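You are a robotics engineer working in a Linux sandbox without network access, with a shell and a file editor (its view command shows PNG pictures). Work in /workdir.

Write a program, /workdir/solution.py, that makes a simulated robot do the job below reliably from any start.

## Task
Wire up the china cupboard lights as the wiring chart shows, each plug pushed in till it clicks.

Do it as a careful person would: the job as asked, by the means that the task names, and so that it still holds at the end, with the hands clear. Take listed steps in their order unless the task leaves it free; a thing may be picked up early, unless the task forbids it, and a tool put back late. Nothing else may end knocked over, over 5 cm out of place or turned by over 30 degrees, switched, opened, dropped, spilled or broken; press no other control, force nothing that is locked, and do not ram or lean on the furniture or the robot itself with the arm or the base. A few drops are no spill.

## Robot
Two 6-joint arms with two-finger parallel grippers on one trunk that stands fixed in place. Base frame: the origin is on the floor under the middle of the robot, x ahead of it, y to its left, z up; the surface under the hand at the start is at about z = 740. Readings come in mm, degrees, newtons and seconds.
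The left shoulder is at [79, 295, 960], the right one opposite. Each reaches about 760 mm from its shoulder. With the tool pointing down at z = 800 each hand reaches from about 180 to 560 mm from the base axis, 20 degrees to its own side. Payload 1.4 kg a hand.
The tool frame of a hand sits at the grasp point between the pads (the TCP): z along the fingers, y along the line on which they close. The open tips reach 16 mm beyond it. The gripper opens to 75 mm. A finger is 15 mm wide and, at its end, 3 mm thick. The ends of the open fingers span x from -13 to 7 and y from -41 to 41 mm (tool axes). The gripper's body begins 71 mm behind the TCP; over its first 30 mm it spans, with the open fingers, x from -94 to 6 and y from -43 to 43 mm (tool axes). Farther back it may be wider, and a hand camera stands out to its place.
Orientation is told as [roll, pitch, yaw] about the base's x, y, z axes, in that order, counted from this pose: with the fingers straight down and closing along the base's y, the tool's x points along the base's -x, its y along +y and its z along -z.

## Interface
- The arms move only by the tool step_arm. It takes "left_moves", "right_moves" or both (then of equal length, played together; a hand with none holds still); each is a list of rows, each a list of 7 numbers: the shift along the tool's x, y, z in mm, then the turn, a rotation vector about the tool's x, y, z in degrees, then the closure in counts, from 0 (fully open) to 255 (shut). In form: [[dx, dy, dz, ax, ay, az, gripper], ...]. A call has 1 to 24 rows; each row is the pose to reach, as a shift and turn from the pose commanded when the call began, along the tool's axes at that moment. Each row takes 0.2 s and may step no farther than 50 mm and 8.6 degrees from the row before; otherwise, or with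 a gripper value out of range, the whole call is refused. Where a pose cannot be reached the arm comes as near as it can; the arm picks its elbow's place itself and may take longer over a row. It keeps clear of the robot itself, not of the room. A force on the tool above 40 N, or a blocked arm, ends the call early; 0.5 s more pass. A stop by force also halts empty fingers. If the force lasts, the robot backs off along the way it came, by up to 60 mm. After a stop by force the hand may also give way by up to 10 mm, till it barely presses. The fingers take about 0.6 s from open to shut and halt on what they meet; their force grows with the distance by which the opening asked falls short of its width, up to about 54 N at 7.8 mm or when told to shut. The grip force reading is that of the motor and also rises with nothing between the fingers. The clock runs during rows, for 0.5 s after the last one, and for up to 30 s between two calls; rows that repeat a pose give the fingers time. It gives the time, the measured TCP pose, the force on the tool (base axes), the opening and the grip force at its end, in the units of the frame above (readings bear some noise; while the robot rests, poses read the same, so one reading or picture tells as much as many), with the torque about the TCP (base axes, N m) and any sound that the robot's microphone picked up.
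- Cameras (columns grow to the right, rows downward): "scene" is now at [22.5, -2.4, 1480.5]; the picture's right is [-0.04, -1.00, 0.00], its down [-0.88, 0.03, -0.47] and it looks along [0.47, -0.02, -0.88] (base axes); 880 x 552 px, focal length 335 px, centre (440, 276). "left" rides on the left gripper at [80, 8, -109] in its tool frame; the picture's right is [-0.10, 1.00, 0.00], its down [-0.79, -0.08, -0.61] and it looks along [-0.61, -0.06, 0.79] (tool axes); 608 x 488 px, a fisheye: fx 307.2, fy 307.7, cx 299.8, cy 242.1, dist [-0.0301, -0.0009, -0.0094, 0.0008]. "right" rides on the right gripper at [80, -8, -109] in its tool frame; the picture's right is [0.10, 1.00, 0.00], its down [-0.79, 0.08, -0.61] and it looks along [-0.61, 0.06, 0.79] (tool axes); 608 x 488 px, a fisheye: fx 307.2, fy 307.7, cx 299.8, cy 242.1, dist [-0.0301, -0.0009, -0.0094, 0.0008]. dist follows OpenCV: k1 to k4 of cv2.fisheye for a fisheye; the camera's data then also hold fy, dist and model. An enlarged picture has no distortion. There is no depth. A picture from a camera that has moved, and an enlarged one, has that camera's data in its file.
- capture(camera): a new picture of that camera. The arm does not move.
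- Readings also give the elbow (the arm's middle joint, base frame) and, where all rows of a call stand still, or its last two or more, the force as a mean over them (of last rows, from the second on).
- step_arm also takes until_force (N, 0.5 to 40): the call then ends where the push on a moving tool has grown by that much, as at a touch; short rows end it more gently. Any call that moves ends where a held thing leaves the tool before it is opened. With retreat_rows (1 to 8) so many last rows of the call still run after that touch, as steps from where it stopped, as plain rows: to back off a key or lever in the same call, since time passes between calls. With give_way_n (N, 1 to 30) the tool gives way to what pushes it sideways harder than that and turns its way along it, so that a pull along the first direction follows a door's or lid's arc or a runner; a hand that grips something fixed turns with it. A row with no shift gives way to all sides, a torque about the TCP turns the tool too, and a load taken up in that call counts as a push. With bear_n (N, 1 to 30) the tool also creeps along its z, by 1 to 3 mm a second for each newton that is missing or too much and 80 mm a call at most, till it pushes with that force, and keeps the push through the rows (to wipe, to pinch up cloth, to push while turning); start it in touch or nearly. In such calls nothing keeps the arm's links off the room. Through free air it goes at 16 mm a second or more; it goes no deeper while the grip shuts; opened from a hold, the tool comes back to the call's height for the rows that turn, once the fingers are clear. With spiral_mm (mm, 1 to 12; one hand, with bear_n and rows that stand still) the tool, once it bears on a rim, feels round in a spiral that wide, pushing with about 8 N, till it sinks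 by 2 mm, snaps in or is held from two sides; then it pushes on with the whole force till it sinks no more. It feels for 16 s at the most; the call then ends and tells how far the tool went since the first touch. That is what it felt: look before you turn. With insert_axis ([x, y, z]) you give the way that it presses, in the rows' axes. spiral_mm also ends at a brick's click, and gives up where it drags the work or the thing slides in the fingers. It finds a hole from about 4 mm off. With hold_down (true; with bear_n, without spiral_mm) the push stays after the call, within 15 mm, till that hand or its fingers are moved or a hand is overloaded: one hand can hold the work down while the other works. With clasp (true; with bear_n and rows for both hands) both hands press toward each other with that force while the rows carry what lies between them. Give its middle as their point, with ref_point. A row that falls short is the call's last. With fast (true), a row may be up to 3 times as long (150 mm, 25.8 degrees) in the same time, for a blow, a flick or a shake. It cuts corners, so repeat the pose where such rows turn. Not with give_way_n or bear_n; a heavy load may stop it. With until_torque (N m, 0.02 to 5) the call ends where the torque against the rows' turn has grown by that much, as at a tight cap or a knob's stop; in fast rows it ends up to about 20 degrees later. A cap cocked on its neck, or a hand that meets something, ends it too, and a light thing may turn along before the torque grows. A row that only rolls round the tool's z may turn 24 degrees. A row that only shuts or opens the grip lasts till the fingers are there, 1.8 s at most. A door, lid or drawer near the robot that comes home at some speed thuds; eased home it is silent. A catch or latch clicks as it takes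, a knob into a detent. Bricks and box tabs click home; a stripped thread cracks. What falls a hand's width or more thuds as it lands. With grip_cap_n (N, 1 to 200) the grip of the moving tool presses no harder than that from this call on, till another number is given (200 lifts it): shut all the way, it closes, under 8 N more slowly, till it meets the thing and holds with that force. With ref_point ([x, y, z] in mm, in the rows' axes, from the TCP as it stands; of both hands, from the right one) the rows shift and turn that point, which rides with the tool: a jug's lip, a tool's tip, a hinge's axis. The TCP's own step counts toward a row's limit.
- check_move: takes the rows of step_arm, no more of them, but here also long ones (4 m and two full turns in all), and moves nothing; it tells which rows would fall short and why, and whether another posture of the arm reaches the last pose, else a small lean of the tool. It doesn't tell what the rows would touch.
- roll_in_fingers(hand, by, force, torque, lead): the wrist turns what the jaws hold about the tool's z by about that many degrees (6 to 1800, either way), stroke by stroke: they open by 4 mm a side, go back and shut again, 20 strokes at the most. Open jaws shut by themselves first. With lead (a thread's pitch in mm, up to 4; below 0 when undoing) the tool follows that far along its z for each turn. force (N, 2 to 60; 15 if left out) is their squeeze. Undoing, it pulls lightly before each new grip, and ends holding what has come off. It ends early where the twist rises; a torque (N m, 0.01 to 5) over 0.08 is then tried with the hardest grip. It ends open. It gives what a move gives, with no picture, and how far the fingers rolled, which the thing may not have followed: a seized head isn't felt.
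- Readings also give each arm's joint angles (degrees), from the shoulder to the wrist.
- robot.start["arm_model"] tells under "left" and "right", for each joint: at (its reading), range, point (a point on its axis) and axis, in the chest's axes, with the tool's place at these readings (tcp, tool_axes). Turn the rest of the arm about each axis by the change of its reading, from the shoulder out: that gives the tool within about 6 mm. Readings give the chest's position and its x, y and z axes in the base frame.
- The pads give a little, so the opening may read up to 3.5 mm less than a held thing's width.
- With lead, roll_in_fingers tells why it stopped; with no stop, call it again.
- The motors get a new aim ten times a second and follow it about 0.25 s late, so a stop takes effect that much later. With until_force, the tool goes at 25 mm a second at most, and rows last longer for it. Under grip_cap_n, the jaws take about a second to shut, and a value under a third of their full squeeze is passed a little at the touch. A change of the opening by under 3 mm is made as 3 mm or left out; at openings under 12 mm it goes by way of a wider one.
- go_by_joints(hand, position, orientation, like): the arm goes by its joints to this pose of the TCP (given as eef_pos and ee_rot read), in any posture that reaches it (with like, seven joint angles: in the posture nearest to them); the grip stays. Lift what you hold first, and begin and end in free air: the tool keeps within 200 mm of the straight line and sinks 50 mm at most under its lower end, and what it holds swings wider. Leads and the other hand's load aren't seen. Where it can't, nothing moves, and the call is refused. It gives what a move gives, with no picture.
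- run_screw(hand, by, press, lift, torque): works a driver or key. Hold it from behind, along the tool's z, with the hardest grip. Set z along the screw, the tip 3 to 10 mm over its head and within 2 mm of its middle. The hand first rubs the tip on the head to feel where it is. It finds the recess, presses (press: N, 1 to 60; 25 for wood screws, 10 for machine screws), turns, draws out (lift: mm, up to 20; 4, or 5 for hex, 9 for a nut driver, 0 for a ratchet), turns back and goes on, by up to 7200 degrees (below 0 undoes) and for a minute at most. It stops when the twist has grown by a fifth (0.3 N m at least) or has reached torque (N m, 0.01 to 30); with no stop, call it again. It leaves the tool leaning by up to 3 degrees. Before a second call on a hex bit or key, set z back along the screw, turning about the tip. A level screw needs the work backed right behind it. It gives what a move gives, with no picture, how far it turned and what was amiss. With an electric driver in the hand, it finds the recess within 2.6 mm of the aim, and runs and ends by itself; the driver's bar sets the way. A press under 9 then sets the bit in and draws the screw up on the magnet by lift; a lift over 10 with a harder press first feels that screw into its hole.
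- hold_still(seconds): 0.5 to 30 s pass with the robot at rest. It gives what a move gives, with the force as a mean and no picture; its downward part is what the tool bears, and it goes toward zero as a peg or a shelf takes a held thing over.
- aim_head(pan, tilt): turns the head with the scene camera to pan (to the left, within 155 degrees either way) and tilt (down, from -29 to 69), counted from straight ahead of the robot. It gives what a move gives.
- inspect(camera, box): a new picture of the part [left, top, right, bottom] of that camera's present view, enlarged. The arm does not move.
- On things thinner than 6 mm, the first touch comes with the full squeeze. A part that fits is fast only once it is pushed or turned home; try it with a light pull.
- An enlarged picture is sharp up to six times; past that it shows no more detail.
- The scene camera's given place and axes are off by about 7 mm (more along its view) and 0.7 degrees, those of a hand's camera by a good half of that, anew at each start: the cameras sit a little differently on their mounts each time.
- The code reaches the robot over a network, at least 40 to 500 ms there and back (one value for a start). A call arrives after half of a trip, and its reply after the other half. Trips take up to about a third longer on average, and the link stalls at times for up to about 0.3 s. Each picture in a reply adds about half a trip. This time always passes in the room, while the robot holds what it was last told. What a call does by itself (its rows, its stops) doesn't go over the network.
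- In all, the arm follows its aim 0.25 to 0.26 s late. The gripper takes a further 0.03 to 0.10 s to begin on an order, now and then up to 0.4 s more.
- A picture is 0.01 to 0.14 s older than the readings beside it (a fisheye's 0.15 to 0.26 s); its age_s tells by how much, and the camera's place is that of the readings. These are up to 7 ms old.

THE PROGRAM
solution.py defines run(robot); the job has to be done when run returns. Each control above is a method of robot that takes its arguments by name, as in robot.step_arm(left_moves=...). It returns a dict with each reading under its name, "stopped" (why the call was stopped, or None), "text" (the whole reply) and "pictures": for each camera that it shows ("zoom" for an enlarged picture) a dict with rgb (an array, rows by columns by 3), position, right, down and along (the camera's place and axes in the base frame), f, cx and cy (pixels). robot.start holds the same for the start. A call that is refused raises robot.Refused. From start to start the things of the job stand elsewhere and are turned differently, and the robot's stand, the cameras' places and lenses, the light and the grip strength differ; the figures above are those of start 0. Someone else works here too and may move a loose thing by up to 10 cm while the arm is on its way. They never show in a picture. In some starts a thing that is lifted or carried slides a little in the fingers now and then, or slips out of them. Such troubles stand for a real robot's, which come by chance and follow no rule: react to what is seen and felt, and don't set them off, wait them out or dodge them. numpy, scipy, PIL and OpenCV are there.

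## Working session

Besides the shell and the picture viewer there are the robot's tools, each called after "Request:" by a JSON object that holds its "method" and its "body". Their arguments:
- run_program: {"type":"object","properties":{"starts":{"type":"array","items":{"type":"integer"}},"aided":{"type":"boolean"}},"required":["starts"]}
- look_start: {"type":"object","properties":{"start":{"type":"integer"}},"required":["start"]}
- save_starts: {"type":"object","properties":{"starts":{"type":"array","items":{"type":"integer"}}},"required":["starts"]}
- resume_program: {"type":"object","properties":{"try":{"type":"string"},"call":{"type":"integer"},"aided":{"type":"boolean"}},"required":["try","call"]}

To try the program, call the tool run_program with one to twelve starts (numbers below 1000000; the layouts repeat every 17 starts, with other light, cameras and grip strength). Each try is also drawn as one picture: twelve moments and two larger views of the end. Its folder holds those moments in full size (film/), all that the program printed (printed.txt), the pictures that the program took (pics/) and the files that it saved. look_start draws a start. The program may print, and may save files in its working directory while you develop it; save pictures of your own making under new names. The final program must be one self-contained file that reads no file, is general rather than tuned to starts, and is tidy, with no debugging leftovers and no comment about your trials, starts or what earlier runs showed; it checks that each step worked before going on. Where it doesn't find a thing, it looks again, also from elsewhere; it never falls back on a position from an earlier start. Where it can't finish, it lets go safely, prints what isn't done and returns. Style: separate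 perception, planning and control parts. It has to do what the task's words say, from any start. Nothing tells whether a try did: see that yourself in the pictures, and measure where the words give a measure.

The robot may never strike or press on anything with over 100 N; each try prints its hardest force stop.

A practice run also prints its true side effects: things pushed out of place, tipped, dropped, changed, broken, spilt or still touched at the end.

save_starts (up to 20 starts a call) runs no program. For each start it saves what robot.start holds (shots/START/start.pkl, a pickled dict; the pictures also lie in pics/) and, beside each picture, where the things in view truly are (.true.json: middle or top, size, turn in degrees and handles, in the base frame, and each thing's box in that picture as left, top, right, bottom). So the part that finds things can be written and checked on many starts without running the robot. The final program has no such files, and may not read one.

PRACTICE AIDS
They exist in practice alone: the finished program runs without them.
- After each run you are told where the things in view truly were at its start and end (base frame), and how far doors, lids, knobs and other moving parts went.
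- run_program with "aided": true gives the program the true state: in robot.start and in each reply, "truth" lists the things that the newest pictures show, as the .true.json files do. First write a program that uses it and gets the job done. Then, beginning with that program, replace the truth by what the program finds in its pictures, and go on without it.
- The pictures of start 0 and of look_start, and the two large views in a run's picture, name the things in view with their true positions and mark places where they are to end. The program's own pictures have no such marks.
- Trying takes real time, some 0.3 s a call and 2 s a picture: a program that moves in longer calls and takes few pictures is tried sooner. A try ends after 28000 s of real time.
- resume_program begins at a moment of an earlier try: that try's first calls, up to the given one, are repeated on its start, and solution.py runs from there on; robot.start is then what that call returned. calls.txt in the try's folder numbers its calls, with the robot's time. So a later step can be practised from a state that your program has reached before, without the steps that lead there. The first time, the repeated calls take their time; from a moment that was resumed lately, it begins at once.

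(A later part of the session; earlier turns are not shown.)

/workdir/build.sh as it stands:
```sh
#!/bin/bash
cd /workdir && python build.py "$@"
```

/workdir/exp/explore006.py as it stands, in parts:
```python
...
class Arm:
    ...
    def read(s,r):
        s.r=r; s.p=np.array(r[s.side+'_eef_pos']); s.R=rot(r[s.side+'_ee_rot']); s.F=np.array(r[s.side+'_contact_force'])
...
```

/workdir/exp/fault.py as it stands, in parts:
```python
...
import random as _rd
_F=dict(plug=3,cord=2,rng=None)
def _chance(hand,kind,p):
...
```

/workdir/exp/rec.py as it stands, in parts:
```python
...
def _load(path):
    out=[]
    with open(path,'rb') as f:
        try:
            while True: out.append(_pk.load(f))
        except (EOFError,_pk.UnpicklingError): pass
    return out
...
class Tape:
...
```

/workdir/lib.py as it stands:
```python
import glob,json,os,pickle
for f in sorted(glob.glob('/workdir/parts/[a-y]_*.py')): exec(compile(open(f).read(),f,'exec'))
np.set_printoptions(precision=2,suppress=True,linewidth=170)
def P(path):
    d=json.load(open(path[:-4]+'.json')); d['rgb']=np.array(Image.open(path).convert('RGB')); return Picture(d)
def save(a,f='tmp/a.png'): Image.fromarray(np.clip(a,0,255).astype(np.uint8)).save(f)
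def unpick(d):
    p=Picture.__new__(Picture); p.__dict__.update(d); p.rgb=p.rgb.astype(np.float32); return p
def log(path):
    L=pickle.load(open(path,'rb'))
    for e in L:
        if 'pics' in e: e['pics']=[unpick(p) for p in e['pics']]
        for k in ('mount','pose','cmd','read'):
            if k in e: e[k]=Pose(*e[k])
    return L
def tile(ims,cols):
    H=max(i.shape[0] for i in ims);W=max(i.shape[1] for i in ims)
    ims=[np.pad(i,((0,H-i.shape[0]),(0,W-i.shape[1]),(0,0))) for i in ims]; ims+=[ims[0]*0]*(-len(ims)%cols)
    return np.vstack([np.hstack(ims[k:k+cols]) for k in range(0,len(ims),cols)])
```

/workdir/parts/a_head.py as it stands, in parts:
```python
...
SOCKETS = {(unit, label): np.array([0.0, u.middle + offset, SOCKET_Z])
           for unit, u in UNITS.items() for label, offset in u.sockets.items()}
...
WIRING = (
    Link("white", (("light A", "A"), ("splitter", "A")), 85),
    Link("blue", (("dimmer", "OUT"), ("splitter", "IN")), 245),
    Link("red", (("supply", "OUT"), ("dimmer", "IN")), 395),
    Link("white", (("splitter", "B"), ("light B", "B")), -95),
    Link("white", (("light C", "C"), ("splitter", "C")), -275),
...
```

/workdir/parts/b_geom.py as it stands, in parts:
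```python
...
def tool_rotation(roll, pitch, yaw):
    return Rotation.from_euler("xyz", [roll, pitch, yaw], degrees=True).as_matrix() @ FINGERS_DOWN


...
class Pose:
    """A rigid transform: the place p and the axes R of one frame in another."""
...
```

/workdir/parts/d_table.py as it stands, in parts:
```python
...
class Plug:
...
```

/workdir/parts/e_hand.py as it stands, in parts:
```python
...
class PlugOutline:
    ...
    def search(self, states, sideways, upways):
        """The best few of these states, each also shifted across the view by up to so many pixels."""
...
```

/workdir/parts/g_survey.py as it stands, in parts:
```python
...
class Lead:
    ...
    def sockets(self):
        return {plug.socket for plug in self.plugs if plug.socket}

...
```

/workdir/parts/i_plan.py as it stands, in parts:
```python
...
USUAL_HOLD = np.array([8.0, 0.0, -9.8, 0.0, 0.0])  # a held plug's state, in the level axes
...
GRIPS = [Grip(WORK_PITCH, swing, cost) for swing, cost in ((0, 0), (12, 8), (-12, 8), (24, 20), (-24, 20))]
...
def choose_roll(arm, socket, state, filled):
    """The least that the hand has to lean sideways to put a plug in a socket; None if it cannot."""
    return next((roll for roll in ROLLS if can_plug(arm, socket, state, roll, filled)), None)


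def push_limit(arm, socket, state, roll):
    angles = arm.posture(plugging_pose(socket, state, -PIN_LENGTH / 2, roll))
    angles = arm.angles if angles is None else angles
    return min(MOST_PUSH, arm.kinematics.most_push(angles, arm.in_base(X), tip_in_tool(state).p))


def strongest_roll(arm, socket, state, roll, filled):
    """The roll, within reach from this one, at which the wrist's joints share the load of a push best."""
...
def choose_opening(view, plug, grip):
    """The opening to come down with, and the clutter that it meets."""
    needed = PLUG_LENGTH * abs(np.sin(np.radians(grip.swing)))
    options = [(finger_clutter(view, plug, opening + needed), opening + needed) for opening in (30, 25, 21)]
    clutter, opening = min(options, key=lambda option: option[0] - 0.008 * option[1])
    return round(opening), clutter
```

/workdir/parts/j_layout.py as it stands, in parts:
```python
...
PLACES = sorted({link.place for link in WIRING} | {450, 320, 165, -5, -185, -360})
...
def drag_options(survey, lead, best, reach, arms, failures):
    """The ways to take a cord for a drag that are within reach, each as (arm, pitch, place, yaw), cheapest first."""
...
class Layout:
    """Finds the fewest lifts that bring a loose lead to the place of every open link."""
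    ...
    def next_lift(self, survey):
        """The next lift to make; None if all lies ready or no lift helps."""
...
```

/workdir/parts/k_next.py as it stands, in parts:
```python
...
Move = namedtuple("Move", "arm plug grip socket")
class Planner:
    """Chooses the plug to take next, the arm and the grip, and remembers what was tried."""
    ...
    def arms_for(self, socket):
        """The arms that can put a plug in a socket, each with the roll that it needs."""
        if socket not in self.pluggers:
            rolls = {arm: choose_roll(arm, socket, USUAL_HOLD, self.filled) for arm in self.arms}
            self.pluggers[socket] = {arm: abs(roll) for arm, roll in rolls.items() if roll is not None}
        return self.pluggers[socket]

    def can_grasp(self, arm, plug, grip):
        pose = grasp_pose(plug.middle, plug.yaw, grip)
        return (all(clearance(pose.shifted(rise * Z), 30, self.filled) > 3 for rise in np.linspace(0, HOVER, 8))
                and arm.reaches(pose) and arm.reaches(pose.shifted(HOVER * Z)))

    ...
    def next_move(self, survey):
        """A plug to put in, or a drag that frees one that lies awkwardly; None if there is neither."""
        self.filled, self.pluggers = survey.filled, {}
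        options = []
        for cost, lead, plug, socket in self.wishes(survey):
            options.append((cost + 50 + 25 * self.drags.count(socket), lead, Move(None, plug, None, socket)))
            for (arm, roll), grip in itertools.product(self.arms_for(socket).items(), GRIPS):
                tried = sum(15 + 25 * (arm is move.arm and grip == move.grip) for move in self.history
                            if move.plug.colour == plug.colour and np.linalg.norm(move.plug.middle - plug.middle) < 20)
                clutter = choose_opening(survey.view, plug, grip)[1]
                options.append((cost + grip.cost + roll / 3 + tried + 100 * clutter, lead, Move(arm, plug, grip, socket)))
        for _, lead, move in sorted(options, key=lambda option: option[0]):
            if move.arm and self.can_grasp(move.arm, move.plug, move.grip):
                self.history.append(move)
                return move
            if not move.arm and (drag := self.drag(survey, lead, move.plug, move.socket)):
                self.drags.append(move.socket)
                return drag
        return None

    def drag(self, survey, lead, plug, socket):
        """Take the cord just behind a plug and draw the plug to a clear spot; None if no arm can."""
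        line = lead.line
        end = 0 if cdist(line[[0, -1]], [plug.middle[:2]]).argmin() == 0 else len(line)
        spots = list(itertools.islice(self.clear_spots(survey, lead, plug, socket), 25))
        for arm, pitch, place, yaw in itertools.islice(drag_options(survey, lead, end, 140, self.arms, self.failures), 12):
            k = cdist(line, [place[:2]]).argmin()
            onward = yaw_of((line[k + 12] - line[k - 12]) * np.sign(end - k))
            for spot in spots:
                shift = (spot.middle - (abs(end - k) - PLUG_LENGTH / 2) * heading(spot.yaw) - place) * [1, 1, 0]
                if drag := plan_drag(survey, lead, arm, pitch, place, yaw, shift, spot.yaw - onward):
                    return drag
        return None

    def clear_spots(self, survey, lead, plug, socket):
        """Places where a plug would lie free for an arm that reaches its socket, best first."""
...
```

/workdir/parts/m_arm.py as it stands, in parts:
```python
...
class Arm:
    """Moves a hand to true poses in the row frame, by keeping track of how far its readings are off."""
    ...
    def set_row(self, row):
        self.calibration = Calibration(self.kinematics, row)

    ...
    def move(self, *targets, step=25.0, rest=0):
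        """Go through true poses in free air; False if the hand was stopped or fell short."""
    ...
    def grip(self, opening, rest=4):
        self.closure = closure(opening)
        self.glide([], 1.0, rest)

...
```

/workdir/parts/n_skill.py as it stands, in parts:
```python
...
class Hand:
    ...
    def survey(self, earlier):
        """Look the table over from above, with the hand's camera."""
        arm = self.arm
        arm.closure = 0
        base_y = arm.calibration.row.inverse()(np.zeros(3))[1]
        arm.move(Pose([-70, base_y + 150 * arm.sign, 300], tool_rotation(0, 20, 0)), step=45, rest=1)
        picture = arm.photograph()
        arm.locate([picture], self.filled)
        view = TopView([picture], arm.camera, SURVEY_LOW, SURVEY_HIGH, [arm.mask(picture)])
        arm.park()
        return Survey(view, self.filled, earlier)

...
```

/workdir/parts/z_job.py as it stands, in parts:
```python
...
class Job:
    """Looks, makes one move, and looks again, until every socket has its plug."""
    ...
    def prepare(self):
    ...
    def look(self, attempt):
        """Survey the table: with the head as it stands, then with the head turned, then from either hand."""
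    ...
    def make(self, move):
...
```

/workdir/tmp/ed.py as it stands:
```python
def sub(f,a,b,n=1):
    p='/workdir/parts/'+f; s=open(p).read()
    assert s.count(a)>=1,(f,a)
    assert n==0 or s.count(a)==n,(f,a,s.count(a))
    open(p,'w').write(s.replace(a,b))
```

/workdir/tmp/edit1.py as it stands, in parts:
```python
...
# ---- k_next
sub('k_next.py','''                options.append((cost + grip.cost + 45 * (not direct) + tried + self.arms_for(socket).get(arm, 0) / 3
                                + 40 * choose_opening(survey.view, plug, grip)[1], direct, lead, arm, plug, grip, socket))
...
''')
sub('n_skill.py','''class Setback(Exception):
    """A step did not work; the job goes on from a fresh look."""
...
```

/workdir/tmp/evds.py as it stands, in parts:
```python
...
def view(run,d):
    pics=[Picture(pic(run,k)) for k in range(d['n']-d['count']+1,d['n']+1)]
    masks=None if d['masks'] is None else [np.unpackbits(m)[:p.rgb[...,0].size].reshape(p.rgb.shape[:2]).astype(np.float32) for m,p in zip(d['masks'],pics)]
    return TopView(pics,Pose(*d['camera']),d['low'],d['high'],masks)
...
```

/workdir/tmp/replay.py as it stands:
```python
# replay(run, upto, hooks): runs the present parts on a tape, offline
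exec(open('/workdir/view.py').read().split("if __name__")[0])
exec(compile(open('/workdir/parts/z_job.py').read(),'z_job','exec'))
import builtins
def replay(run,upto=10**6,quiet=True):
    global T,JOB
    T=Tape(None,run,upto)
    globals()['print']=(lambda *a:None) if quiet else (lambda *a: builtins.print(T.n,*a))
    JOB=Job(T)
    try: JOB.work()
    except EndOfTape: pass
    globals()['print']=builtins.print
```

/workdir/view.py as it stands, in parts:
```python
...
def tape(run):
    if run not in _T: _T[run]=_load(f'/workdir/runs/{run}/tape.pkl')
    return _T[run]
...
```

View /workdir/tmp/a.png

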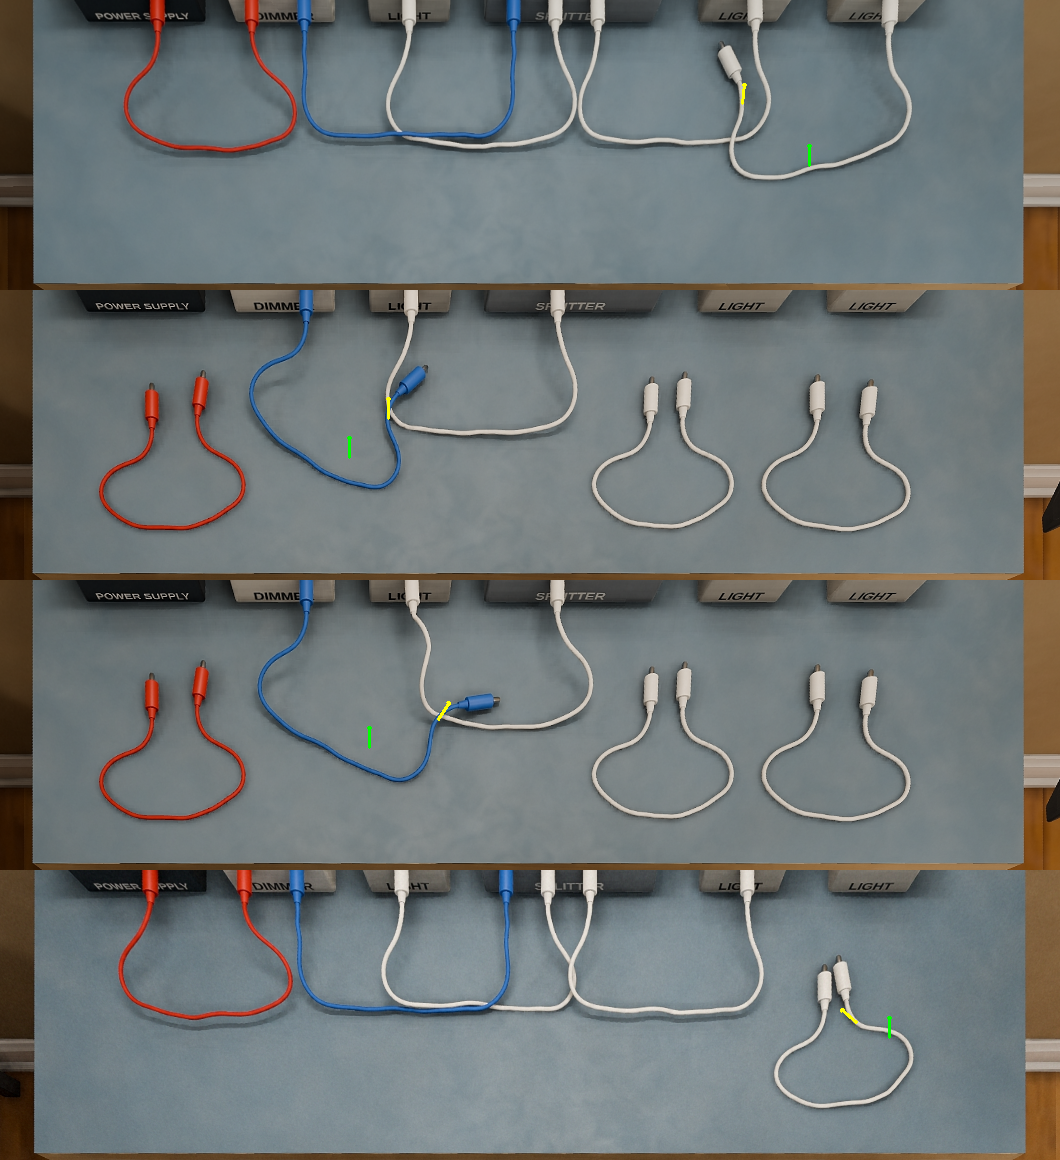

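```bash
cd /workdir && cat > tmp/e.py <<'E'
exec(open('/workdir/tmp/ed.py').read())
sub('k_next.py','''        spots = list(itertools.islice(self.clear_spots(survey, lead, plug, socket), 25))
        for arm, pitch, place, yaw in itertools.islice(drag_options(survey, lead, end, 140, self.arms, self.failures), 12):
''','''        spots = list(itertools.islice(self.clear_spots(survey, lead, plug, socket), 25))
        options = drag_options(survey, lead, abs(end - 68), 80, self.arms, self.failures)
        for arm, pitch, place, yaw in itertools.islice(options, 12):
''')
sub('k_next.py','''                clutter = choose_opening(survey.view, plug, grip)[1]
                options.append((cost + grip.cost + roll / 3 + tried + 100 * clutter, lead, Move(arm, plug, grip, socket)))
''','''                effort = grip.cost + roll / 3 + 100 * choose_opening(survey.view, plug, grip)[1]
                options.append((cost + effort + tried, lead, Move(arm, plug, grip, socket)))
''')
sub('n_skill.py','''        arm.move(Pose([-70, base_y + 150 * arm.sign, 300], tool_rotation(0, 20, 0)), step=45, rest=1)
''','''        arm.move(Pose([-160, base_y + 150 * arm.sign, 220], tool_rotation(0, -5, 0)), step=45, rest=1)
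''')
E
python tmp/e.py; python tmp/q.py | head -6 | cut -c1-120; sed -i 's/_F=dict(plug=3,cord=2,rng=None)/_F=dict(plug=6,cord=1,rng=None)/; s/_chance(self,.plug.,0.3)/_chance(self,"plug",0.4)/' exp/fault.py && ./build.sh rec exp/fault.py
```

```text
030_start2000 562 0.3 ('right', [(array([ -83.7, -172.3,   17.1]), -6), (array([ -91.2, -179.1,   52.3]), -6), (array([-
direct right Plug(colour='blue', middle=array([-70.9, 157. ,   6.5]), yaw=-48.0, score=0.9326598048210144, socket=None) 
030_start2003 356 0.4 ('left', [(array([-138.8,  172.4,   16. ]), 17), (array([-144.1,  177.1,   50.9]), 15), (array([-1
direct left Plug(colour='blue', middle=array([-103.1,   89.9,    6.5]), yaw=-82.0, score=0.9287779331207275, socket=None
030_start2003 374 0.3 ('left', [(array([-141.6,  139.5,   16. ]), -11), (array([-145.8,  145.5,   50.9]), -10), (array([
030_start2007 593 0.3 ('right', [(array([-136.5, -293.2,   16. ]), 65), (array([-139.6, -295.9,   50.9]), 59), (array([-
1996 lines
```

Request:
{"method": "run_program", "body": {"starts": [2000,2003,2007,2008,2009,2010,2011,2012]}}

```text
start 2000: the program ran to its end; ended at 1012 s after 646 calls; force stops 0; side effects: none; picture: runs/031_start2000/film.png
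truly, at the start (base frame, mm): red lead middle [322.0, 86.0, 742.0]; red plug middle [408.0, 84.0, 746.0], turned -108.0 degrees; red plug middle [393.0, 37.0, 746.0], turned -108.0 degrees; blue lead middle [392.0, -164.0, 742.0]; blue plug middle [475.0, -185.0, 746.0], turned -121.0 degrees; blue plug middle [450.0, -228.0, 746.0], turned -121.0 degrees; white lead middle [297.0, 253.0, 742.0]; white plug middle [383.0, 250.0, 746.0], turned -109.0 degrees; white plug middle [367.0, 203.0, 746.0], turned -109.0 degrees; white lead middle [386.0, -43.0, 743.0]; white plug middle [471.0, -20.0, 746.0], turned -94.0 degrees; white plug middle [468.0, -69.0, 746.0], turned -94.0 degrees; white lead middle [338.0, -462.0, 742.0]; white plug middle [414.0, -422.0, 746.0], turned -79.0 degrees; white plug middle [424.0, -471.0, 746.0], turned -79.0 degrees
truly, at the end (base frame, mm): red lead middle [436.0, 215.0, 762.0]; red plug middle [521.0, 260.0, 780.0], turned -90.0 degrees; red plug middle [521.0, 170.0, 780.0], turned -90.0 degrees; blue lead middle [438.0, 21.0, 758.0]; blue plug middle [521.0, 120.0, 780.0], turned -90.0 degrees; blue plug middle [521.0, -80.0, 780.0], turned -90.0 degrees; white lead middle [437.0, -50.0, 759.0]; white plug middle [521.0, -120.0, 780.0], turned 90.0 degrees; white plug middle [521.0, 20.0, 780.0], turned 91.0 degrees; white lead middle [446.0, -320.0, 760.0]; white plug middle [521.0, -440.0, 780.0], turned 90.0 degrees; white plug middle [521.0, -200.0, 780.0], turned 90.0 degrees; white lead middle [437.0, -236.0, 758.0]; white plug middle [521.0, -160.0, 780.0], turned -89.0 degrees; white plug middle [521.0, -310.0, 780.0], turned -90.0 degrees
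All ten plugs have clicked in.

start 2003: the program ran to its end; ended at 1152 s after 644 calls; force stops 0; side effects: none; picture: runs/031_start2003/film.png
truly, at the start (base frame, mm): red lead middle [355.0, 28.0, 742.0]; red plug middle [435.0, 60.0, 746.0], turned -85.0 degrees; red plug middle [439.0, 10.0, 746.0], turned -85.0 degrees; blue lead middle [377.0, -246.0, 742.0]; blue plug middle [461.0, -264.0, 746.0], turned -120.0 degrees; blue plug middle [437.0, -308.0, 746.0], turned -117.0 degrees; white lead middle [377.0, 260.0, 742.0]; white plug middle [461.0, 242.0, 746.0], turned -119.0 degrees; white plug middle [437.0, 198.0, 746.0], turned -119.0 degrees; white lead middle [377.0, -200.0, 744.0]; white plug middle [466.0, -167.0, 746.0], turned -85.0 degrees; white plug middle [452.0, -218.0, 747.0], turned -82.0 degrees; white lead middle [331.0, -484.0, 742.0]; white plug middle [416.0, -473.0, 746.0], turned -99.0 degrees; white plug middle [408.0, -522.0, 746.0], turned -99.0 degrees
truly, at the end (base frame, mm): red lead middle [437.0, 166.0, 760.0]; red plug middle [521.0, 210.0, 780.0], turned -90.0 degrees; red plug middle [521.0, 120.0, 780.0], turned -90.0 degrees; blue lead middle [440.0, -29.0, 756.0]; blue plug middle [521.0, 70.0, 780.0], turned -89.0 degrees; blue plug middle [521.0, -130.0, 780.0], turned -90.0 degrees; white lead middle [437.0, -103.0, 757.0]; white plug middle [521.0, -170.0, 780.0], turned 90.0 degrees; white plug middle [520.0, -30.0, 779.0], turned 90.0 degrees; white lead middle [436.0, -284.0, 760.0]; white plug middle [521.0, -210.0, 780.0], turned -90.0 degrees; white plug middle [521.0, -360.0, 780.0], turned -90.0 degrees; white lead middle [444.0, -370.0, 761.0]; white plug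 middle [521.0, -250.0, 780.0], turned -90.0 degrees; white plug middle [521.0, -490.0, 780.0], turned -90.0 degrees
All ten plugs have clicked in.

start 2007: the program ran to its end; ended at 1322 s after 793 calls; force stops 0; side effects: none; picture: runs/031_start2007/film.png
truly, at the start (base frame, mm): red lead middle [387.0, 178.0, 744.0]; red plug middle [456.0, 230.0, 746.0], turned -71.0 degrees; red plug middle [472.0, 182.0, 746.0], turned -70.0 degrees; blue lead middle [411.0, -96.0, 742.0]; blue plug middle [496.0, -107.0, 746.0], turned -114.0 degrees; blue plug middle [476.0, -153.0, 746.0], turned -114.0 degrees; white lead middle [377.0, 384.0, 742.0]; white plug middle [435.0, 447.0, 746.0], turned -60.0 degrees; white plug middle [460.0, 404.0, 746.0], turned -60.0 degrees; white lead middle [390.0, 80.0, 743.0]; white plug middle [475.0, 106.0, 747.0], turned -88.0 degrees; white plug middle [472.0, 56.0, 746.0], turned -89.0 degrees; white lead middle [362.0, -310.0, 742.0]; white plug middle [447.0, -292.0, 746.0], turned -95.0 degrees; white plug middle [442.0, -342.0, 746.0], turned -95.0 degrees
truly, at the end (base frame, mm): red lead middle [437.0, 365.0, 760.0]; red plug middle [521.0, 410.0, 780.0], turned -90.0 degrees; red plug middle [521.0, 320.0, 780.0], turned -89.0 degrees; blue lead middle [437.0, 174.0, 763.0]; blue plug middle [521.0, 270.0, 780.0], turned -90.0 degrees; blue plug middle [521.0, 70.0, 780.0], turned -90.0 degrees; white lead middle [437.0, 102.0, 759.0]; white plug middle [520.0, 31.0, 780.0], turned 89.0 degrees; white plug middle [521.0, 170.0, 780.0], turned 91.0 degrees; white lead middle [440.0, -83.0, 762.0]; white plug middle [521.0, -10.0, 780.0], turned -89.0 degrees; white plug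 middle [521.0, -160.0, 780.0], turned -90.0 degrees; white lead middle [443.0, -169.0, 759.0]; white plug middle [521.0, -50.0, 780.0], turned -90.0 degrees; white plug middle [521.0, -290.0, 780.0], turned -90.0 degrees
All ten plugs have clicked in.

start 2008: the program ran to its end; ended at 1354 s after 688 calls; force stops 0; side effects: none; picture: runs/031_start2008/film.png
truly, at the start (base frame, mm): red lead middle [407.0, 14.0, 743.0]; red plug middle [487.0, 45.0, 746.0], turned -85.0 degrees; red plug middle [491.0, -3.0, 746.0], turned -85.0 degrees; blue lead middle [409.0, -335.0, 742.0]; blue plug middle [488.0, -300.0, 746.0], turned -83.0 degrees; blue plug middle [494.0, -350.0, 746.0], turned -83.0 degrees; white lead middle [356.0, 216.0, 742.0]; white plug middle [437.0, 248.0, 746.0], turned -85.0 degrees; white plug middle [441.0, 198.0, 746.0], turned -85.0 degrees; white lead middle [410.0, -116.0, 744.0]; white plug middle [494.0, -92.0, 746.0], turned -92.0 degrees; white plug middle [492.0, -142.0, 746.0], turned -92.0 degrees; white lead middle [412.0, -525.0, 742.0]; white plug middle [489.0, -485.0, 746.0], turned -80.0 degrees; white plug middle [498.0, -534.0, 746.0], turned -80.0 degrees
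truly, at the end (base frame, mm): red lead middle [436.0, 216.0, 759.0]; red plug middle [521.0, 260.0, 780.0], turned -90.0 degrees; red plug middle [521.0, 170.0, 779.0], turned -90.0 degrees; blue lead middle [438.0, 21.0, 757.0]; blue plug middle [520.0, 120.0, 779.0], turned -88.0 degrees; blue plug middle [521.0, -80.0, 780.0], turned -90.0 degrees; white lead middle [437.0, -50.0, 755.0]; white plug middle [521.0, 20.0, 779.0], turned -89.0 degrees; white plug middle [521.0, -120.0, 780.0], turned -90.0 degrees; white lead middle [438.0, -234.0, 755.0]; white plug middle [521.0, -161.0, 779.0], turned -88.0 degrees; white plug middle [520.0, -310.0, 779.0], turned -90.0 degrees; white lead middle [445.0, -319.0, 757.0]; white plug middle [521.0, -200.0, 780.0], turned -90.0 degrees; white plug middle [520.0, -440.0, 779.0], turned -91.0 degrees
All ten plugs have clicked in.

start 2009: the program ran to its end; ended at 1026 s after 655 calls; force stops 0; side effects: none; picture: runs/031_start2009/film.png
truly, at the start (base frame, mm): red lead middle [309.0, 79.0, 742.0]; red plug middle [393.0, 59.0, 746.0], turned -120.0 degrees; red plug middle [368.0, 16.0, 746.0], turned -120.0 degrees; blue lead middle [384.0, -262.0, 744.0]; blue plug middle [469.0, -279.0, 746.0], turned -119.0 degrees; blue plug middle [445.0, -323.0, 746.0], turned -119.0 degrees; white lead middle [317.0, 240.0, 742.0]; white plug middle [402.0, 225.0, 746.0], turned -117.0 degrees; white plug middle [379.0, 181.0, 746.0], turned -117.0 degrees; white lead middle [381.0, -194.0, 743.0]; white plug middle [460.0, -159.0, 746.0], turned -83.0 degrees; white plug middle [466.0, -207.0, 747.0], turned -82.0 degrees; white lead middle [308.0, -430.0, 742.0]; white plug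 middle [384.0, -388.0, 746.0], turned -78.0 degrees; white plug middle [394.0, -437.0, 746.0], turned -78.0 degrees
truly, at the end (base frame, mm): red lead middle [435.0, 214.0, 759.0]; red plug middle [521.0, 260.0, 780.0], turned -90.0 degrees; red plug middle [521.0, 170.0, 780.0], turned -90.0 degrees; blue lead middle [438.0, 22.0, 757.0]; blue plug middle [521.0, 120.0, 780.0], turned -90.0 degrees; blue plug middle [521.0, -80.0, 779.0], turned -91.0 degrees; white lead middle [438.0, -51.0, 757.0]; white plug middle [521.0, -120.0, 779.0], turned 90.0 degrees; white plug middle [521.0, 20.0, 780.0], turned 91.0 degrees; white lead middle [437.0, -235.0, 757.0]; white plug middle [521.0, -160.0, 779.0], turned -89.0 degrees; white plug middle [521.0, -310.0, 780.0], turned -90.0 degrees; white lead middle [445.0, -320.0, 757.0]; white plug middle [520.0, -200.0, 779.0], turned -90.0 degrees; white plug middle [521.0, -440.0, 780.0], turned -91.0 degrees
All ten plugs have clicked in.

start 2010: the program ran to its end; ended at 1419 s after 765 calls; force stops 0; side effects: none; picture: runs/031_start2010/film.png
truly, at the start (base frame, mm): red lead middle [374.0, 127.0, 744.0]; red plug middle [460.0, 134.0, 746.0], turned -102.0 degrees; red plug middle [450.0, 84.0, 747.0], turned -104.0 degrees; blue lead middle [388.0, -229.0, 742.0]; blue plug middle [473.0, -243.0, 746.0], turned -116.0 degrees; blue plug middle [452.0, -288.0, 746.0], turned -116.0 degrees; white lead middle [296.0, 284.0, 742.0]; white plug middle [373.0, 322.0, 746.0], turned -81.0 degrees; white plug middle [381.0, 273.0, 746.0], turned -81.0 degrees; white lead middle [390.0, 25.0, 742.0]; white plug middle [475.0, 34.0, 746.0], turned -100.0 degrees; white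 plug middle [466.0, -14.0, 746.0], turned -101.0 degrees; white lead middle [397.0, -371.0, 742.0]; white plug middle [484.0, -366.0, 746.0], turned -104.0 degrees; white plug middle [472.0, -414.0, 746.0], turned -103.0 degrees
truly, at the end (base frame, mm): red lead middle [437.0, 265.0, 762.0]; red plug middle [521.0, 310.0, 780.0], turned -89.0 degrees; red plug middle [521.0, 220.0, 780.0], turned -90.0 degrees; blue lead middle [439.0, 71.0, 757.0]; blue plug middle [521.0, 170.0, 780.0], turned -89.0 degrees; blue plug middle [521.0, -30.0, 780.0], turned -90.0 degrees; white lead middle [444.0, -269.0, 759.0]; white plug middle [521.0, -150.0, 780.0], turned -90.0 degrees; white plug middle [521.0, -390.0, 780.0], turned -91.0 degrees; white lead middle [437.0, -184.0, 758.0]; white plug middle [521.0, -110.0, 780.0], turned -90.0 degrees; white plug middle [521.0, -260.0, 780.0], turned -90.0 degrees; white lead middle [437.0, 0.0, 757.0]; white plug middle [521.0, 70.0, 780.0], turned -90.0 degrees; white plug middle [521.0, -70.0, 780.0], turned -90.0 degrees
All ten plugs have clicked in.

start 2011: the program ran to its end; ended at 961 s after 623 calls; force stops 1, the hardest at 40 N; side effects: none; picture: runs/031_start2011/film.png
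truly, at the start (base frame, mm): red lead middle [395.0, 59.0, 742.0]; red plug middle [464.0, 110.0, 746.0], turned -71.0 degrees; red plug middle [481.0, 64.0, 746.0], turned -70.0 degrees; blue lead middle [370.0, -250.0, 744.0]; blue plug middle [453.0, -263.0, 747.0], turned -115.0 degrees; blue plug middle [436.0, -308.0, 746.0], turned -115.0 degrees; white lead middle [362.0, 242.0, 742.0]; white plug middle [436.0, 287.0, 746.0], turned -75.0 degrees; white plug middle [448.0, 239.0, 746.0], turned -75.0 degrees; white lead middle [382.0, -198.0, 742.0]; white plug middle [458.0, -156.0, 746.0], turned -78.0 degrees; white plug middle [468.0, -205.0, 746.0], turned -78.0 degrees; white lead middle [364.0, -406.0, 742.0]; white plug middle [451.0, -407.0, 746.0], turned -107.0 degrees; white plug middle [436.0, -454.0, 746.0], turned -107.0 degrees
truly, at the end (base frame, mm): red lead middle [437.0, 215.0, 760.0]; red plug middle [521.0, 260.0, 780.0], turned -90.0 degrees; red plug middle [521.0, 170.0, 780.0], turned -90.0 degrees; blue lead middle [438.0, 21.0, 759.0]; blue plug middle [521.0, 120.0, 780.0], turned -90.0 degrees; blue plug middle [521.0, -80.0, 780.0], turned -90.0 degrees; white lead middle [438.0, -51.0, 757.0]; white plug middle [521.0, -120.0, 780.0], turned 90.0 degrees; white plug middle [521.0, 20.0, 780.0], turned 91.0 degrees; white lead middle [437.0, -236.0, 759.0]; white plug middle [521.0, -160.0, 780.0], turned -90.0 degrees; white plug middle [521.0, -310.0, 780.0], turned -90.0 degrees; white lead middle [444.0, -320.0, 761.0]; white plug middle [521.0, -200.0, 780.0], turned -89.0 degrees; white plug middle [521.0, -440.0, 780.0], turned -90.0 degrees
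All ten plugs have clicked in.

start 2012: the program ran to its end; ended at 1529 s after 918 calls; force stops 0; side effects: none; picture: runs/031_start2012/film.png
truly, at the start (base frame, mm): red lead middle [333.0, 167.0, 744.0]; red plug middle [421.0, 158.0, 746.0], turned -112.0 degrees; red plug middle [398.0, 113.0, 746.0], turned -112.0 degrees; blue lead middle [336.0, -185.0, 744.0]; blue plug middle [420.0, -210.0, 746.0], turned -123.0 degrees; blue plug middle [393.0, -251.0, 746.0], turned -126.0 degrees; white lead middle [343.0, 262.0, 743.0]; white plug middle [413.0, 314.0, 746.0], turned -72.0 degrees; white plug middle [429.0, 267.0, 746.0], turned -71.0 degrees; white lead middle [336.0, -128.0, 743.0]; white plug middle [411.0, -79.0, 746.0], turned -73.0 degrees; white plug middle [419.0, -127.0, 747.0], turned -72.0 degrees; white lead middle [355.0, -471.0, 742.0]; white plug middle [432.0, -432.0, 746.0], turned -80.0 degrees; white plug middle [441.0, -481.0, 746.0], turned -80.0 degrees
truly, at the end (base frame, mm): red lead middle [385.0, 263.0, 765.0]; red plug middle [471.0, 220.0, 780.0], turned 90.0 degrees; red plug middle [471.0, 310.0, 780.0], turned 90.0 degrees; blue lead middle [388.0, 71.0, 757.0]; blue plug middle [471.0, 170.0, 780.0], turned -90.0 degrees; blue plug middle [471.0, -30.0, 779.0], turned -90.0 degrees; white lead middle [386.0, 1.0, 757.0]; white plug middle [471.0, 70.0, 780.0], turned -90.0 degrees; white plug middle [471.0, -70.0, 780.0], turned -91.0 degrees; white lead middle [396.0, -271.0, 762.0]; white plug middle [471.0, -390.0, 780.0], turned 90.0 degrees; white plug middle [471.0, -150.0, 780.0], turned 90.0 degrees; white lead middle [387.0, -188.0, 759.0]; white plug middle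 [471.0, -260.0, 780.0], turned 90.0 degrees; white plug middle [471.0, -110.0, 780.0], turned 91.0 degrees
All ten plugs have clicked in.
```

```bash
cd /workdir && for d in runs/031_start*; do echo "== $d lifts $(grep -c LIFT $d/log.txt) moves $(grep -c MOVE $d/log.txt) faults $(grep -c FAULT $d/log.txt)"; grep -E 'STOP|LAG|come out|>None|Setback|MISSED|ROLLED|False' $d/log.txt | grep -v slipped | cut -c1-190; done; grep -B8 -A6 STOP runs/031_start2011/log.txt | cut -c1-200
```

```text
== runs/031_start2000 lifts 9 moves 13 faults 4
455   MISSED
624   MISSED
== runs/031_start2003 lifts 9 moves 15 faults 6
== runs/031_start2007 lifts 14 moves 16 faults 7
61   STOP stopped in row 24 (left hand): the held thing left the tool; the commanded pose is now the measured one
155 LIFT right blue-141>None pitch 0 [ -53.  -152.2   16. ] [-143.2 -152.2   21. ] 123.94884676250945 123.94712727093531
165 Setback: the fingers closed to 4.0 mm, which is not one cord
172 LIFT right blue-138>None pitch 0 [ -58.1 -184.3   16. ] [-148.3 -184.3   21. ] 117.6924822389994 117.69095488833914
== runs/031_start2008 lifts 9 moves 16 faults 7
71 LIFT left red74>None pitch 0 [-45.7 146.6  16. ] [-135.9  146.6   21. ] -143.3401707614247 -143.33839294322632
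590   see [-0.6 -0.1] 0.94 False
663   see [-0.1  2.8] 0.91 False
== runs/031_start2009 lifts 8 moves 15 faults 6
91 LIFT left red405>None pitch -14 [-61.7 473.9  17.1] [-151.9  457.4   22.2] 27.420031612228456 27.502247735037997
195   MISSED
== runs/031_start2010 lifts 14 moves 16 faults 7
== runs/031_start2011 lifts 7 moves 15 faults 6
391   STOP stopped in row 4 (left hand): the force on the tool passed its limit at 40 N (the readings are from after the stop); the commanded pose is now the measured one
== runs/031_start2012 lifts 21 moves 16 faults 7
99 Setback: the fingers closed to 11.9 mm, which is not one cord
115 Setback: the fingers closed to 12.2 mm, which is not one cord
152 Setback: the fingers closed to 4.9 mm, which is not one cord
189 Setback: the fingers closed to 11.9 mm, which is not one cord
205 Setback: the fingers closed to 11.9 mm, which is not one cord
435   MISSED
524 LIFT left red385>None pitch 0 [-112.2  409.4   16. ] [-155.2  440.    21. ] -53.77279902716853 -0.0
669 LIFT right white-88>None pitch 0 [-133.8  -61.6   16. ] [-155.2 -140.    21. ] -44.96069167969486 -0.0
373   state [ 8.6 -0.3 -9.8  0.6 -0.2] 1.13 11.2
373   tip [3.  0.1 0.5] [ 0.2 -0.3] [-1.4 -0.5 -0.7  0.4]
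378   PUSH left most 22 force 13 True 9:13/2.7 11:8/4.2 13:11/6.7 home 7.6
385 SURVEY r11[sOUT -87,379,4] w7[-94,-56,10 -89,-105,4] w7[-82,-267,-18 -96,-314,-18] 
385 MOVE left red [-88.  379.2] (-36.0, 0) ('dimmer', 'IN')
388   see [1.4 0.5] 0.95 [0.2 1.  0.1 0.8]
388   opening (30, np.float32(0.0))
390   down [-1.1  0.7 -0.3] [-1.5  0.4  4.5]
391   STOP stopped in row 4 (left hand): the force on the tool passed its limit at 40 N (the readings are from after the stop); the commanded pose is now the measured one
392   state [ 9.4 -0.3 -9.8  0.4 -0.3] 1.04 11.2
396   state [ 9.5 -0.4 -9.8  0.3 -0.3] 1.05 11.2
396   tip [-20.4  -0.3   6.4] [ 0.1 -0.1] [ 0.4 -0.4  0.4  0.4]
396   miss [-0.7 -0.2]
399   state [ 9.5 -0.4 -9.8  0.3 -0.4] 1.05 11.2
399   tip [-6.1 -0.4  3.7] [-0.1  0.3] [-0.5 -1.5 -0.1  0.3]
```

```bash
cd /workdir && grep -E 'LIFT|MOVE|FAULT' runs/031_start2012/log.txt | cut -c1-75 | paste - - | column -t -s$'\t' | head -30; cat > tmp/push.py <<'E'
import re,glob,sys,numpy as np,collections
rows=[]
for r in sys.argv[1:]:
  for f in sorted(glob.glob(f'runs/{r}_start*/log.txt')):
    F=[]
    for l in open(f):
        m=re.search(r'PUSH (\w+) most (\d+) force (\d+) (\w+) (.*)',l)
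        if m:
            t=re.findall(r'(\d+):',m[5]); F.append((t[-1] if t else '-')+('/'+m[2] if t and int(t[-1])>=int(m[2])-2 else '')+('' if m[4]=='True' else '!'))
    print(f.split('/')[1],*F)
E
python tmp/push.py 028 029 030 031
```

```text
028_start1 11 17 17 11 13 13 9 15 17 17
028_start10 13 15 13 15 13 11 9 15 9 13
028_start12 11 17 15 13 13 15 9 17 13 13
028_start13 15 13 15 19 11 9 9 13 13 13
028_start14 17 17 13 15 13 11 13 9 9 21/21! 17
028_start6 17 19 13 13 19/21 17 11 17 9 13
029_start1700 15 17 17 17 11 17 11 17 13 13
029_start1701 9 15 15 17 13 21/21 19 11 15 17
029_start1702 15 17 11 9 15 13 15 13 11 9
029_start1703 11 11 15 19 17 17 19 17 17 17
029_start1704 21 13 13 17 13 17 11 13 11 15
029_start1705 11 13 15 13 11 17 13 15 17 17
029_start1707 9 17 9 17 17 11 11 9 9 19
029_start1708 9 9 11 11 17 15 17 11 13 17
029_start1709 9 9 13 17 13 15 15 9 13 15
029_start1711 13 11 17 11 17 11 15 17 19 11
029_start1715 11 9 9 9 17 11 17 19/21 11 13
029_start1716 13 17 22/22 13 15 11 13 15 17 17
030_start2000 13 11 17 19 9 17 17 11 21/22
030_start2001 13 17 9 17 13 11 17 17 13 11
030_start2002 15 19 11 13 13 22/22 9 13 13 17
030_start2003 11 13 15 15 11 9 19/21 15 11 13
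030_start2004 21 9 9 17 13 11 13 9 17 15
030_start2005 13 13 17 15 17 17 13 11 9 15
030_start2006 9 17 15 13 9 11 19 11 9 11
030_start2007 17 23 11 11 11 17 15 15
031_start2000 13 9 17 19 11 19 13 15 17 9
031_start2003 9 13 15 15 11 9 15 13 11 13
031_start2007 15 15 11 11 17 11 17 17 15 15
031_start2008 17 9 13 15 11 11 15 11 15 9
031_start2009 17 13 9 11 11 11 13 19 9 21/22
031_start2010 15 19 17 11 17 17 11 15 15 15
031_start2011 17 17 11 19 13 17 13 15 9 9
031_start2012 17 13 11 15 19 15 13 15 15 13bash: column: command not found
```

```bash
cd /workdir && cat > tmp/q.py <<'E'
exec(open('/workdir/view.py').read().split("if __name__")[0])
t=tape('031_start2011')
for n in (389,390,391,392,393):
    r=t[n][2]; print(n,t[n][0],r['clock'],r['left_eef_pos'],r['left_ee_rot'],r['left_contact_force'],r['left_ft_torque'],r['left_gripper_width'],r['left_finger_force'],r.get('heard'))
print(t[391][2]['text'][:600])
E
python tmp/q.py; cat > tmp/forces.py <<'E'
exec(open('/workdir/view.py').read().split("if __name__")[0])
F=[]
for d in sorted(glob.glob('runs/03[01]_*')+glob.glob('runs/029_*')):
    t=_load(d+'/tape.pkl'); last={'left':0,'right':0}
    for n,(name,kw,r) in enumerate(t):
        if name=='step_arm':
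            side='left' if 'left_moves' in kw else 'right'; c=kw[side+'_moves'][-1][6]
            if c==255 and last[side]!=255: F.append((np.linalg.norm(r[side+'_contact_force']),d[5:],n,r[side+'_contact_force'],r[side+'_gripper_width'],t[n-1][2][side+'_contact_force']))
            last[side]=c
F.sort(reverse=True)
for f in F[:8]: print(f)
print(len(F),np.percentile([f[0] for f in F],[50,90,99]))
E
python tmp/forces.py
```

```text
389 step_arm 626.5 [436.9, 238.8, 767.9] [4.3, -35.5, 0.4] [-0.7, 0.0, 0.8] [0.01, 0.02, -0.01] 30.2 0.1 None
390 step_arm 628.1 [434.9, 238.2, 753.7] [4.9, -35.0, 0.5] [-1.5, 0.4, 4.5] [-0.06, 0.02, -0.02] 30.2 0.1 None
391 step_arm 629.5 [434.9, 238.5, 754.0] [5.0, -35.0, 0.5] [0.1, -0.8, 0.3] [0.01, 0.01, -0.01] 11.2 52.3 None
(np.float64(8.523496934944014), '029_start1711', 56, [-0.6, -0.2, 8.5], 2.5, [-1.1, 1.0, 10.0])
(np.float64(8.18413098624405), '029_start1700', 491, [-3.2, -0.7, 7.5], 11.8, [-3.2, -1.3, 6.5])
(np.float64(7.812809993849844), '031_start2012', 552, [0.2, -0.4, 7.8], 2.3, [-1.3, -1.2, 10.7])
(np.float64(7.622335600063802), '029_start1703', 56, [-1.3, -0.4, 7.5], 2.3, [-1.4, -1.6, 8.3])
(np.float64(7.549172140042907), '030_start2005', 185, [-0.5, 0.7, 7.5], 2.2, [-1.6, 0.5, 8.4])
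(np.float64(7.046985170979148), '029_start1704', 35, [1.4, -0.3, 6.9], 2.5, [-1.8, -0.6, 8.9])
(np.float64(6.726812023536855), '029_start1716', 143, [-1.2, -0.5, 6.6], 2.0, [-3.3, -1.7, 10.1])
(np.float64(6.708949247087803), '030_start2002', 207, [1.2, 0.1, 6.6], 2.3, [-0.7, 1.5, 8.9])
700 [1.9 4.7 6.7]Traceback (most recent call last):
  File "/workdir/tmp/q.py", line 4, in <module>
    r=t[n][2]; print(n,t[n][0],r['clock'],r['left_eef_pos'],r['left_ee_rot'],r['left_contact_force'],r['left_ft_torque'],r['left_gripper_width'],r['left_finger_force'],r.get('heard'))
                               ~^^^^^^^^^
KeyError: 'clock'
```

```bash
cd /workdir && cat > tmp/q.py <<'E'
exec(open('/workdir/tmp/replay.py').read())
t=Tape(None,'031_start2011',1)
arms=[Arm(t,s) for s in ('left','right')]
for x in (435,485,535,585):
  for y in (110,60,10,-40,-190,-240,-290):
    row=Pose([x,y,740],np.eye(3))
    for a in arms: a.set_row(row)
    P=Planner(arms,[]); L=Layout(arms,[]); out=[]; filled=[]
    for link in WIRING:
        for k,s in enumerate(link.sockets):
            P.filled,P.pluggers=filled,{}
            side=1 if SOCKETS[s][1]>SOCKETS[link.sockets[1-k]][1] else -1
            plug=Plug('white',np.array([-88,link.place+22*side,6.45]),0)
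            ok=[(a,r) for a,r in P.arms_for(s).items() if any(P.can_grasp(a,plug,g) for g in GRIPS)]
            if not P.arms_for(s): out.append('NOARM')
            elif not ok: out.append('drag')
            else:
                a,r=min(ok,key=lambda o:o[1]); r=choose_roll(a,s,USUAL_HOLD,filled)
                out.append('%s%d:%d/%d'%(a.side[0],r,push_limit(a,s,USUAL_HOLD,r),push_limit(a,s,USUAL_HOLD,strongest_roll(a,s,USUAL_HOLD,r,filled))))
            filled=filled+[s]
    print(x,y,*out,'| no laying:',[p for p,c in zip(PLACES,L.laying_costs.min(0)) if c>9],flush=True)
E
time python tmp/q.py
```

```text
435 110 l0:21/28 l0:24/33 l0:22/30 drag l0:26/33 l0:23/32 l0:26/33 l0:33/33 r0:23/31 l0:28/33 | no laying: []
435 60 l0:22/30 l0:26/33 drag drag l0:24/33 l0:22/30 l0:28/33 l0:33/33 l-20:33/33 l0:30/33 | no laying: []
435 10 l0:23/32 l0:29/33 drag r0:33/33 l0:23/31 l0:21/28 l0:31/33 l0:33/33 drag drag | no laying: []
435 -40 l0:25/33 l0:31/33 l0:22/30 l0:29/33 l0:22/29 drag l0:33/33 r0:22/32 drag drag | no laying: []
435 -190 l0:32/33 l0:33/33 l0:27/33 l0:33/33 l0:22/30 l0:25/33 drag drag r0:25/33 r0:22/29 | no laying: []
435 -240 l0:33/33 r0:22/30 l0:29/33 r0:23/32 l0:23/33 l0:27/33 drag drag r0:27/33 r0:21/28 | no laying: []
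435 -290 l0:33/33 r0:21/28 l0:32/33 r0:22/30 l0:25/33 l0:29/33 drag r0:24/33 r0:30/33 r0:22/29 | no laying: []
485 110 l0:21/28 l0:24/32 l0:22/29 l0:23/31 l0:25/32 l0:22/30 l0:25/32 l0:30/33 r0:22/30 l0:26/33 | no laying: []
485 60 l0:22/29 l0:25/33 l0:21/28 l0:24/33 l0:23/32 l0:22/29 l0:26/33 l0:33/33 r0:22/29 l0:28/33 | no laying: []
485 10 l0:23/31 l0:27/32 l0:21/28 l0:25/33 l0:22/30 l0:21/28 l0:28/33 r0:23/33 r0:21/29 r0:26/33 | no laying: []
485 -40 l0:24/33 l0:29/33 l0:22/29 l0:27/33 l0:22/29 l0:21/28 l0:30/33 r0:22/31 r0:21/30 r0:24/33 | no laying: []
485 -190 l0:29/32 r0:23/31 l0:25/33 l0:33/33 l0:22/29 l0:24/33 r0:22/29 r0:22/29 r0:24/33 r0:21/28 | no laying: []
485 -240 l0:31/33 r0:22/29 l0:27/33 r0:22/30 l0:23/31 l0:25/33 r0:21/28 r0:22/30 r0:26/33 r0:21/27 | no laying: []
485 -290 l0:33/33 r0:21/28 l0:29/32 r0:22/29 l0:24/33 l0:27/33 r0:21/28 r0:23/32 r0:28/33 r0:21/28 | no laying: []
535 110 l0:21/28 l0:23/31 l0:22/28 l0:22/30 l0:24/32 l0:22/29 l0:24/32 l0:28/32 r0:22/29 l0:25/33 | no laying: []
535 60 l0:22/28 l0:24/33 l0:21/27 l0:23/31 l0:23/30 l0:22/28 l0:25/33 r0:23/33 r0:21/29 r0:26/32 | no laying: []
535 10 l0:22/30 l0:26/31 l0:21/28 l0:24/33 l0:22/29 l0:21/27 l0:27/32 r0:22/31 r0:21/29 r0:25/33 | no laying: []
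535 -40 l0:23/31 l0:27/32 l0:22/28 l0:26/31 l0:21/28 l0:21/28 l0:28/32 r0:22/30 r0:21/29 r0:24/32 | no laying: []
535 -190 l0:27/33 r0:22/30 l0:24/33 r0:23/31 l0:22/29 l0:23/31 r0:22/29 r0:21/29 r0:23/33 r0:21/28 | no laying: []
535 -240 l0:29/33 r0:22/28 l0:26/31 r0:22/29 l0:22/30 l0:24/33 r0:21/28 r0:22/29 r0:25/33 r0:21/27 | no laying: []
535 -290 r0:23/31 r0:21/28 l0:27/33 r0:22/28 l0:23/31 l0:26/31 r0:21/27 r0:23/30 r0:26/31 r0:21/28 | no laying: []
585 110 l0:21/27 l0:23/30 l0:21/28 l0:22/29 l0:23/30 l0:22/29 l0:23/30 r0:24/29 r0:22/29 l0:24/30 | no laying: []
585 60 l0:22/28 l0:24/30 l0:21/27 l0:23/30 l0:23/30 l0:21/28 l0:24/30 r0:23/32 r0:21/29 r0:25/31 | no laying: []
585 10 l0:22/29 l0:25/30 l0:21/27 l0:24/29 l0:22/28 l0:21/27 l0:26/31 r0:22/31 r0:21/29 r0:24/30 | no laying: []
585 -40 l0:23/30 l0:26/32 l0:22/28 l0:25/30 l0:21/28 l0:21/27 r0:24/29 r0:22/30 r0:21/29 r0:23/31 | no laying: []
585 -190 l0:26/32 r0:22/29 l0:24/29 r0:23/30 l0:22/28 l0:23/30 r0:22/28 r0:21/29 r0:23/32 r0:21/28 | no laying: []
585 -240 r0:24/30 r0:22/28 l0:25/30 r0:22/29 l0:22/29 l0:24/29 r0:21/28 r0:22/29 r0:24/29 r0:21/27 | no laying: []
585 -290 r0:23/30 r0:21/27 l0:26/32 r0:21/28 l0:23/30 l0:25/30 r0:21/27 r0:23/30 r0:25/31 r0:21/28 | no laying: []
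real	0m38.111s
user	0m38.197s
sys	0m0.070s
```

```bash
cd /workdir && cat > exp/looks.py <<'E'
def _w(self):
    self.prepare()
    for a in range(6): self.look(a)
    self.look(2); m=self.layout.next_lift(self.survey); self.make(m); self.look(0)
Job.work=_w
E
./build.sh rec exp/looks.py
```

```text
1971 lines
```

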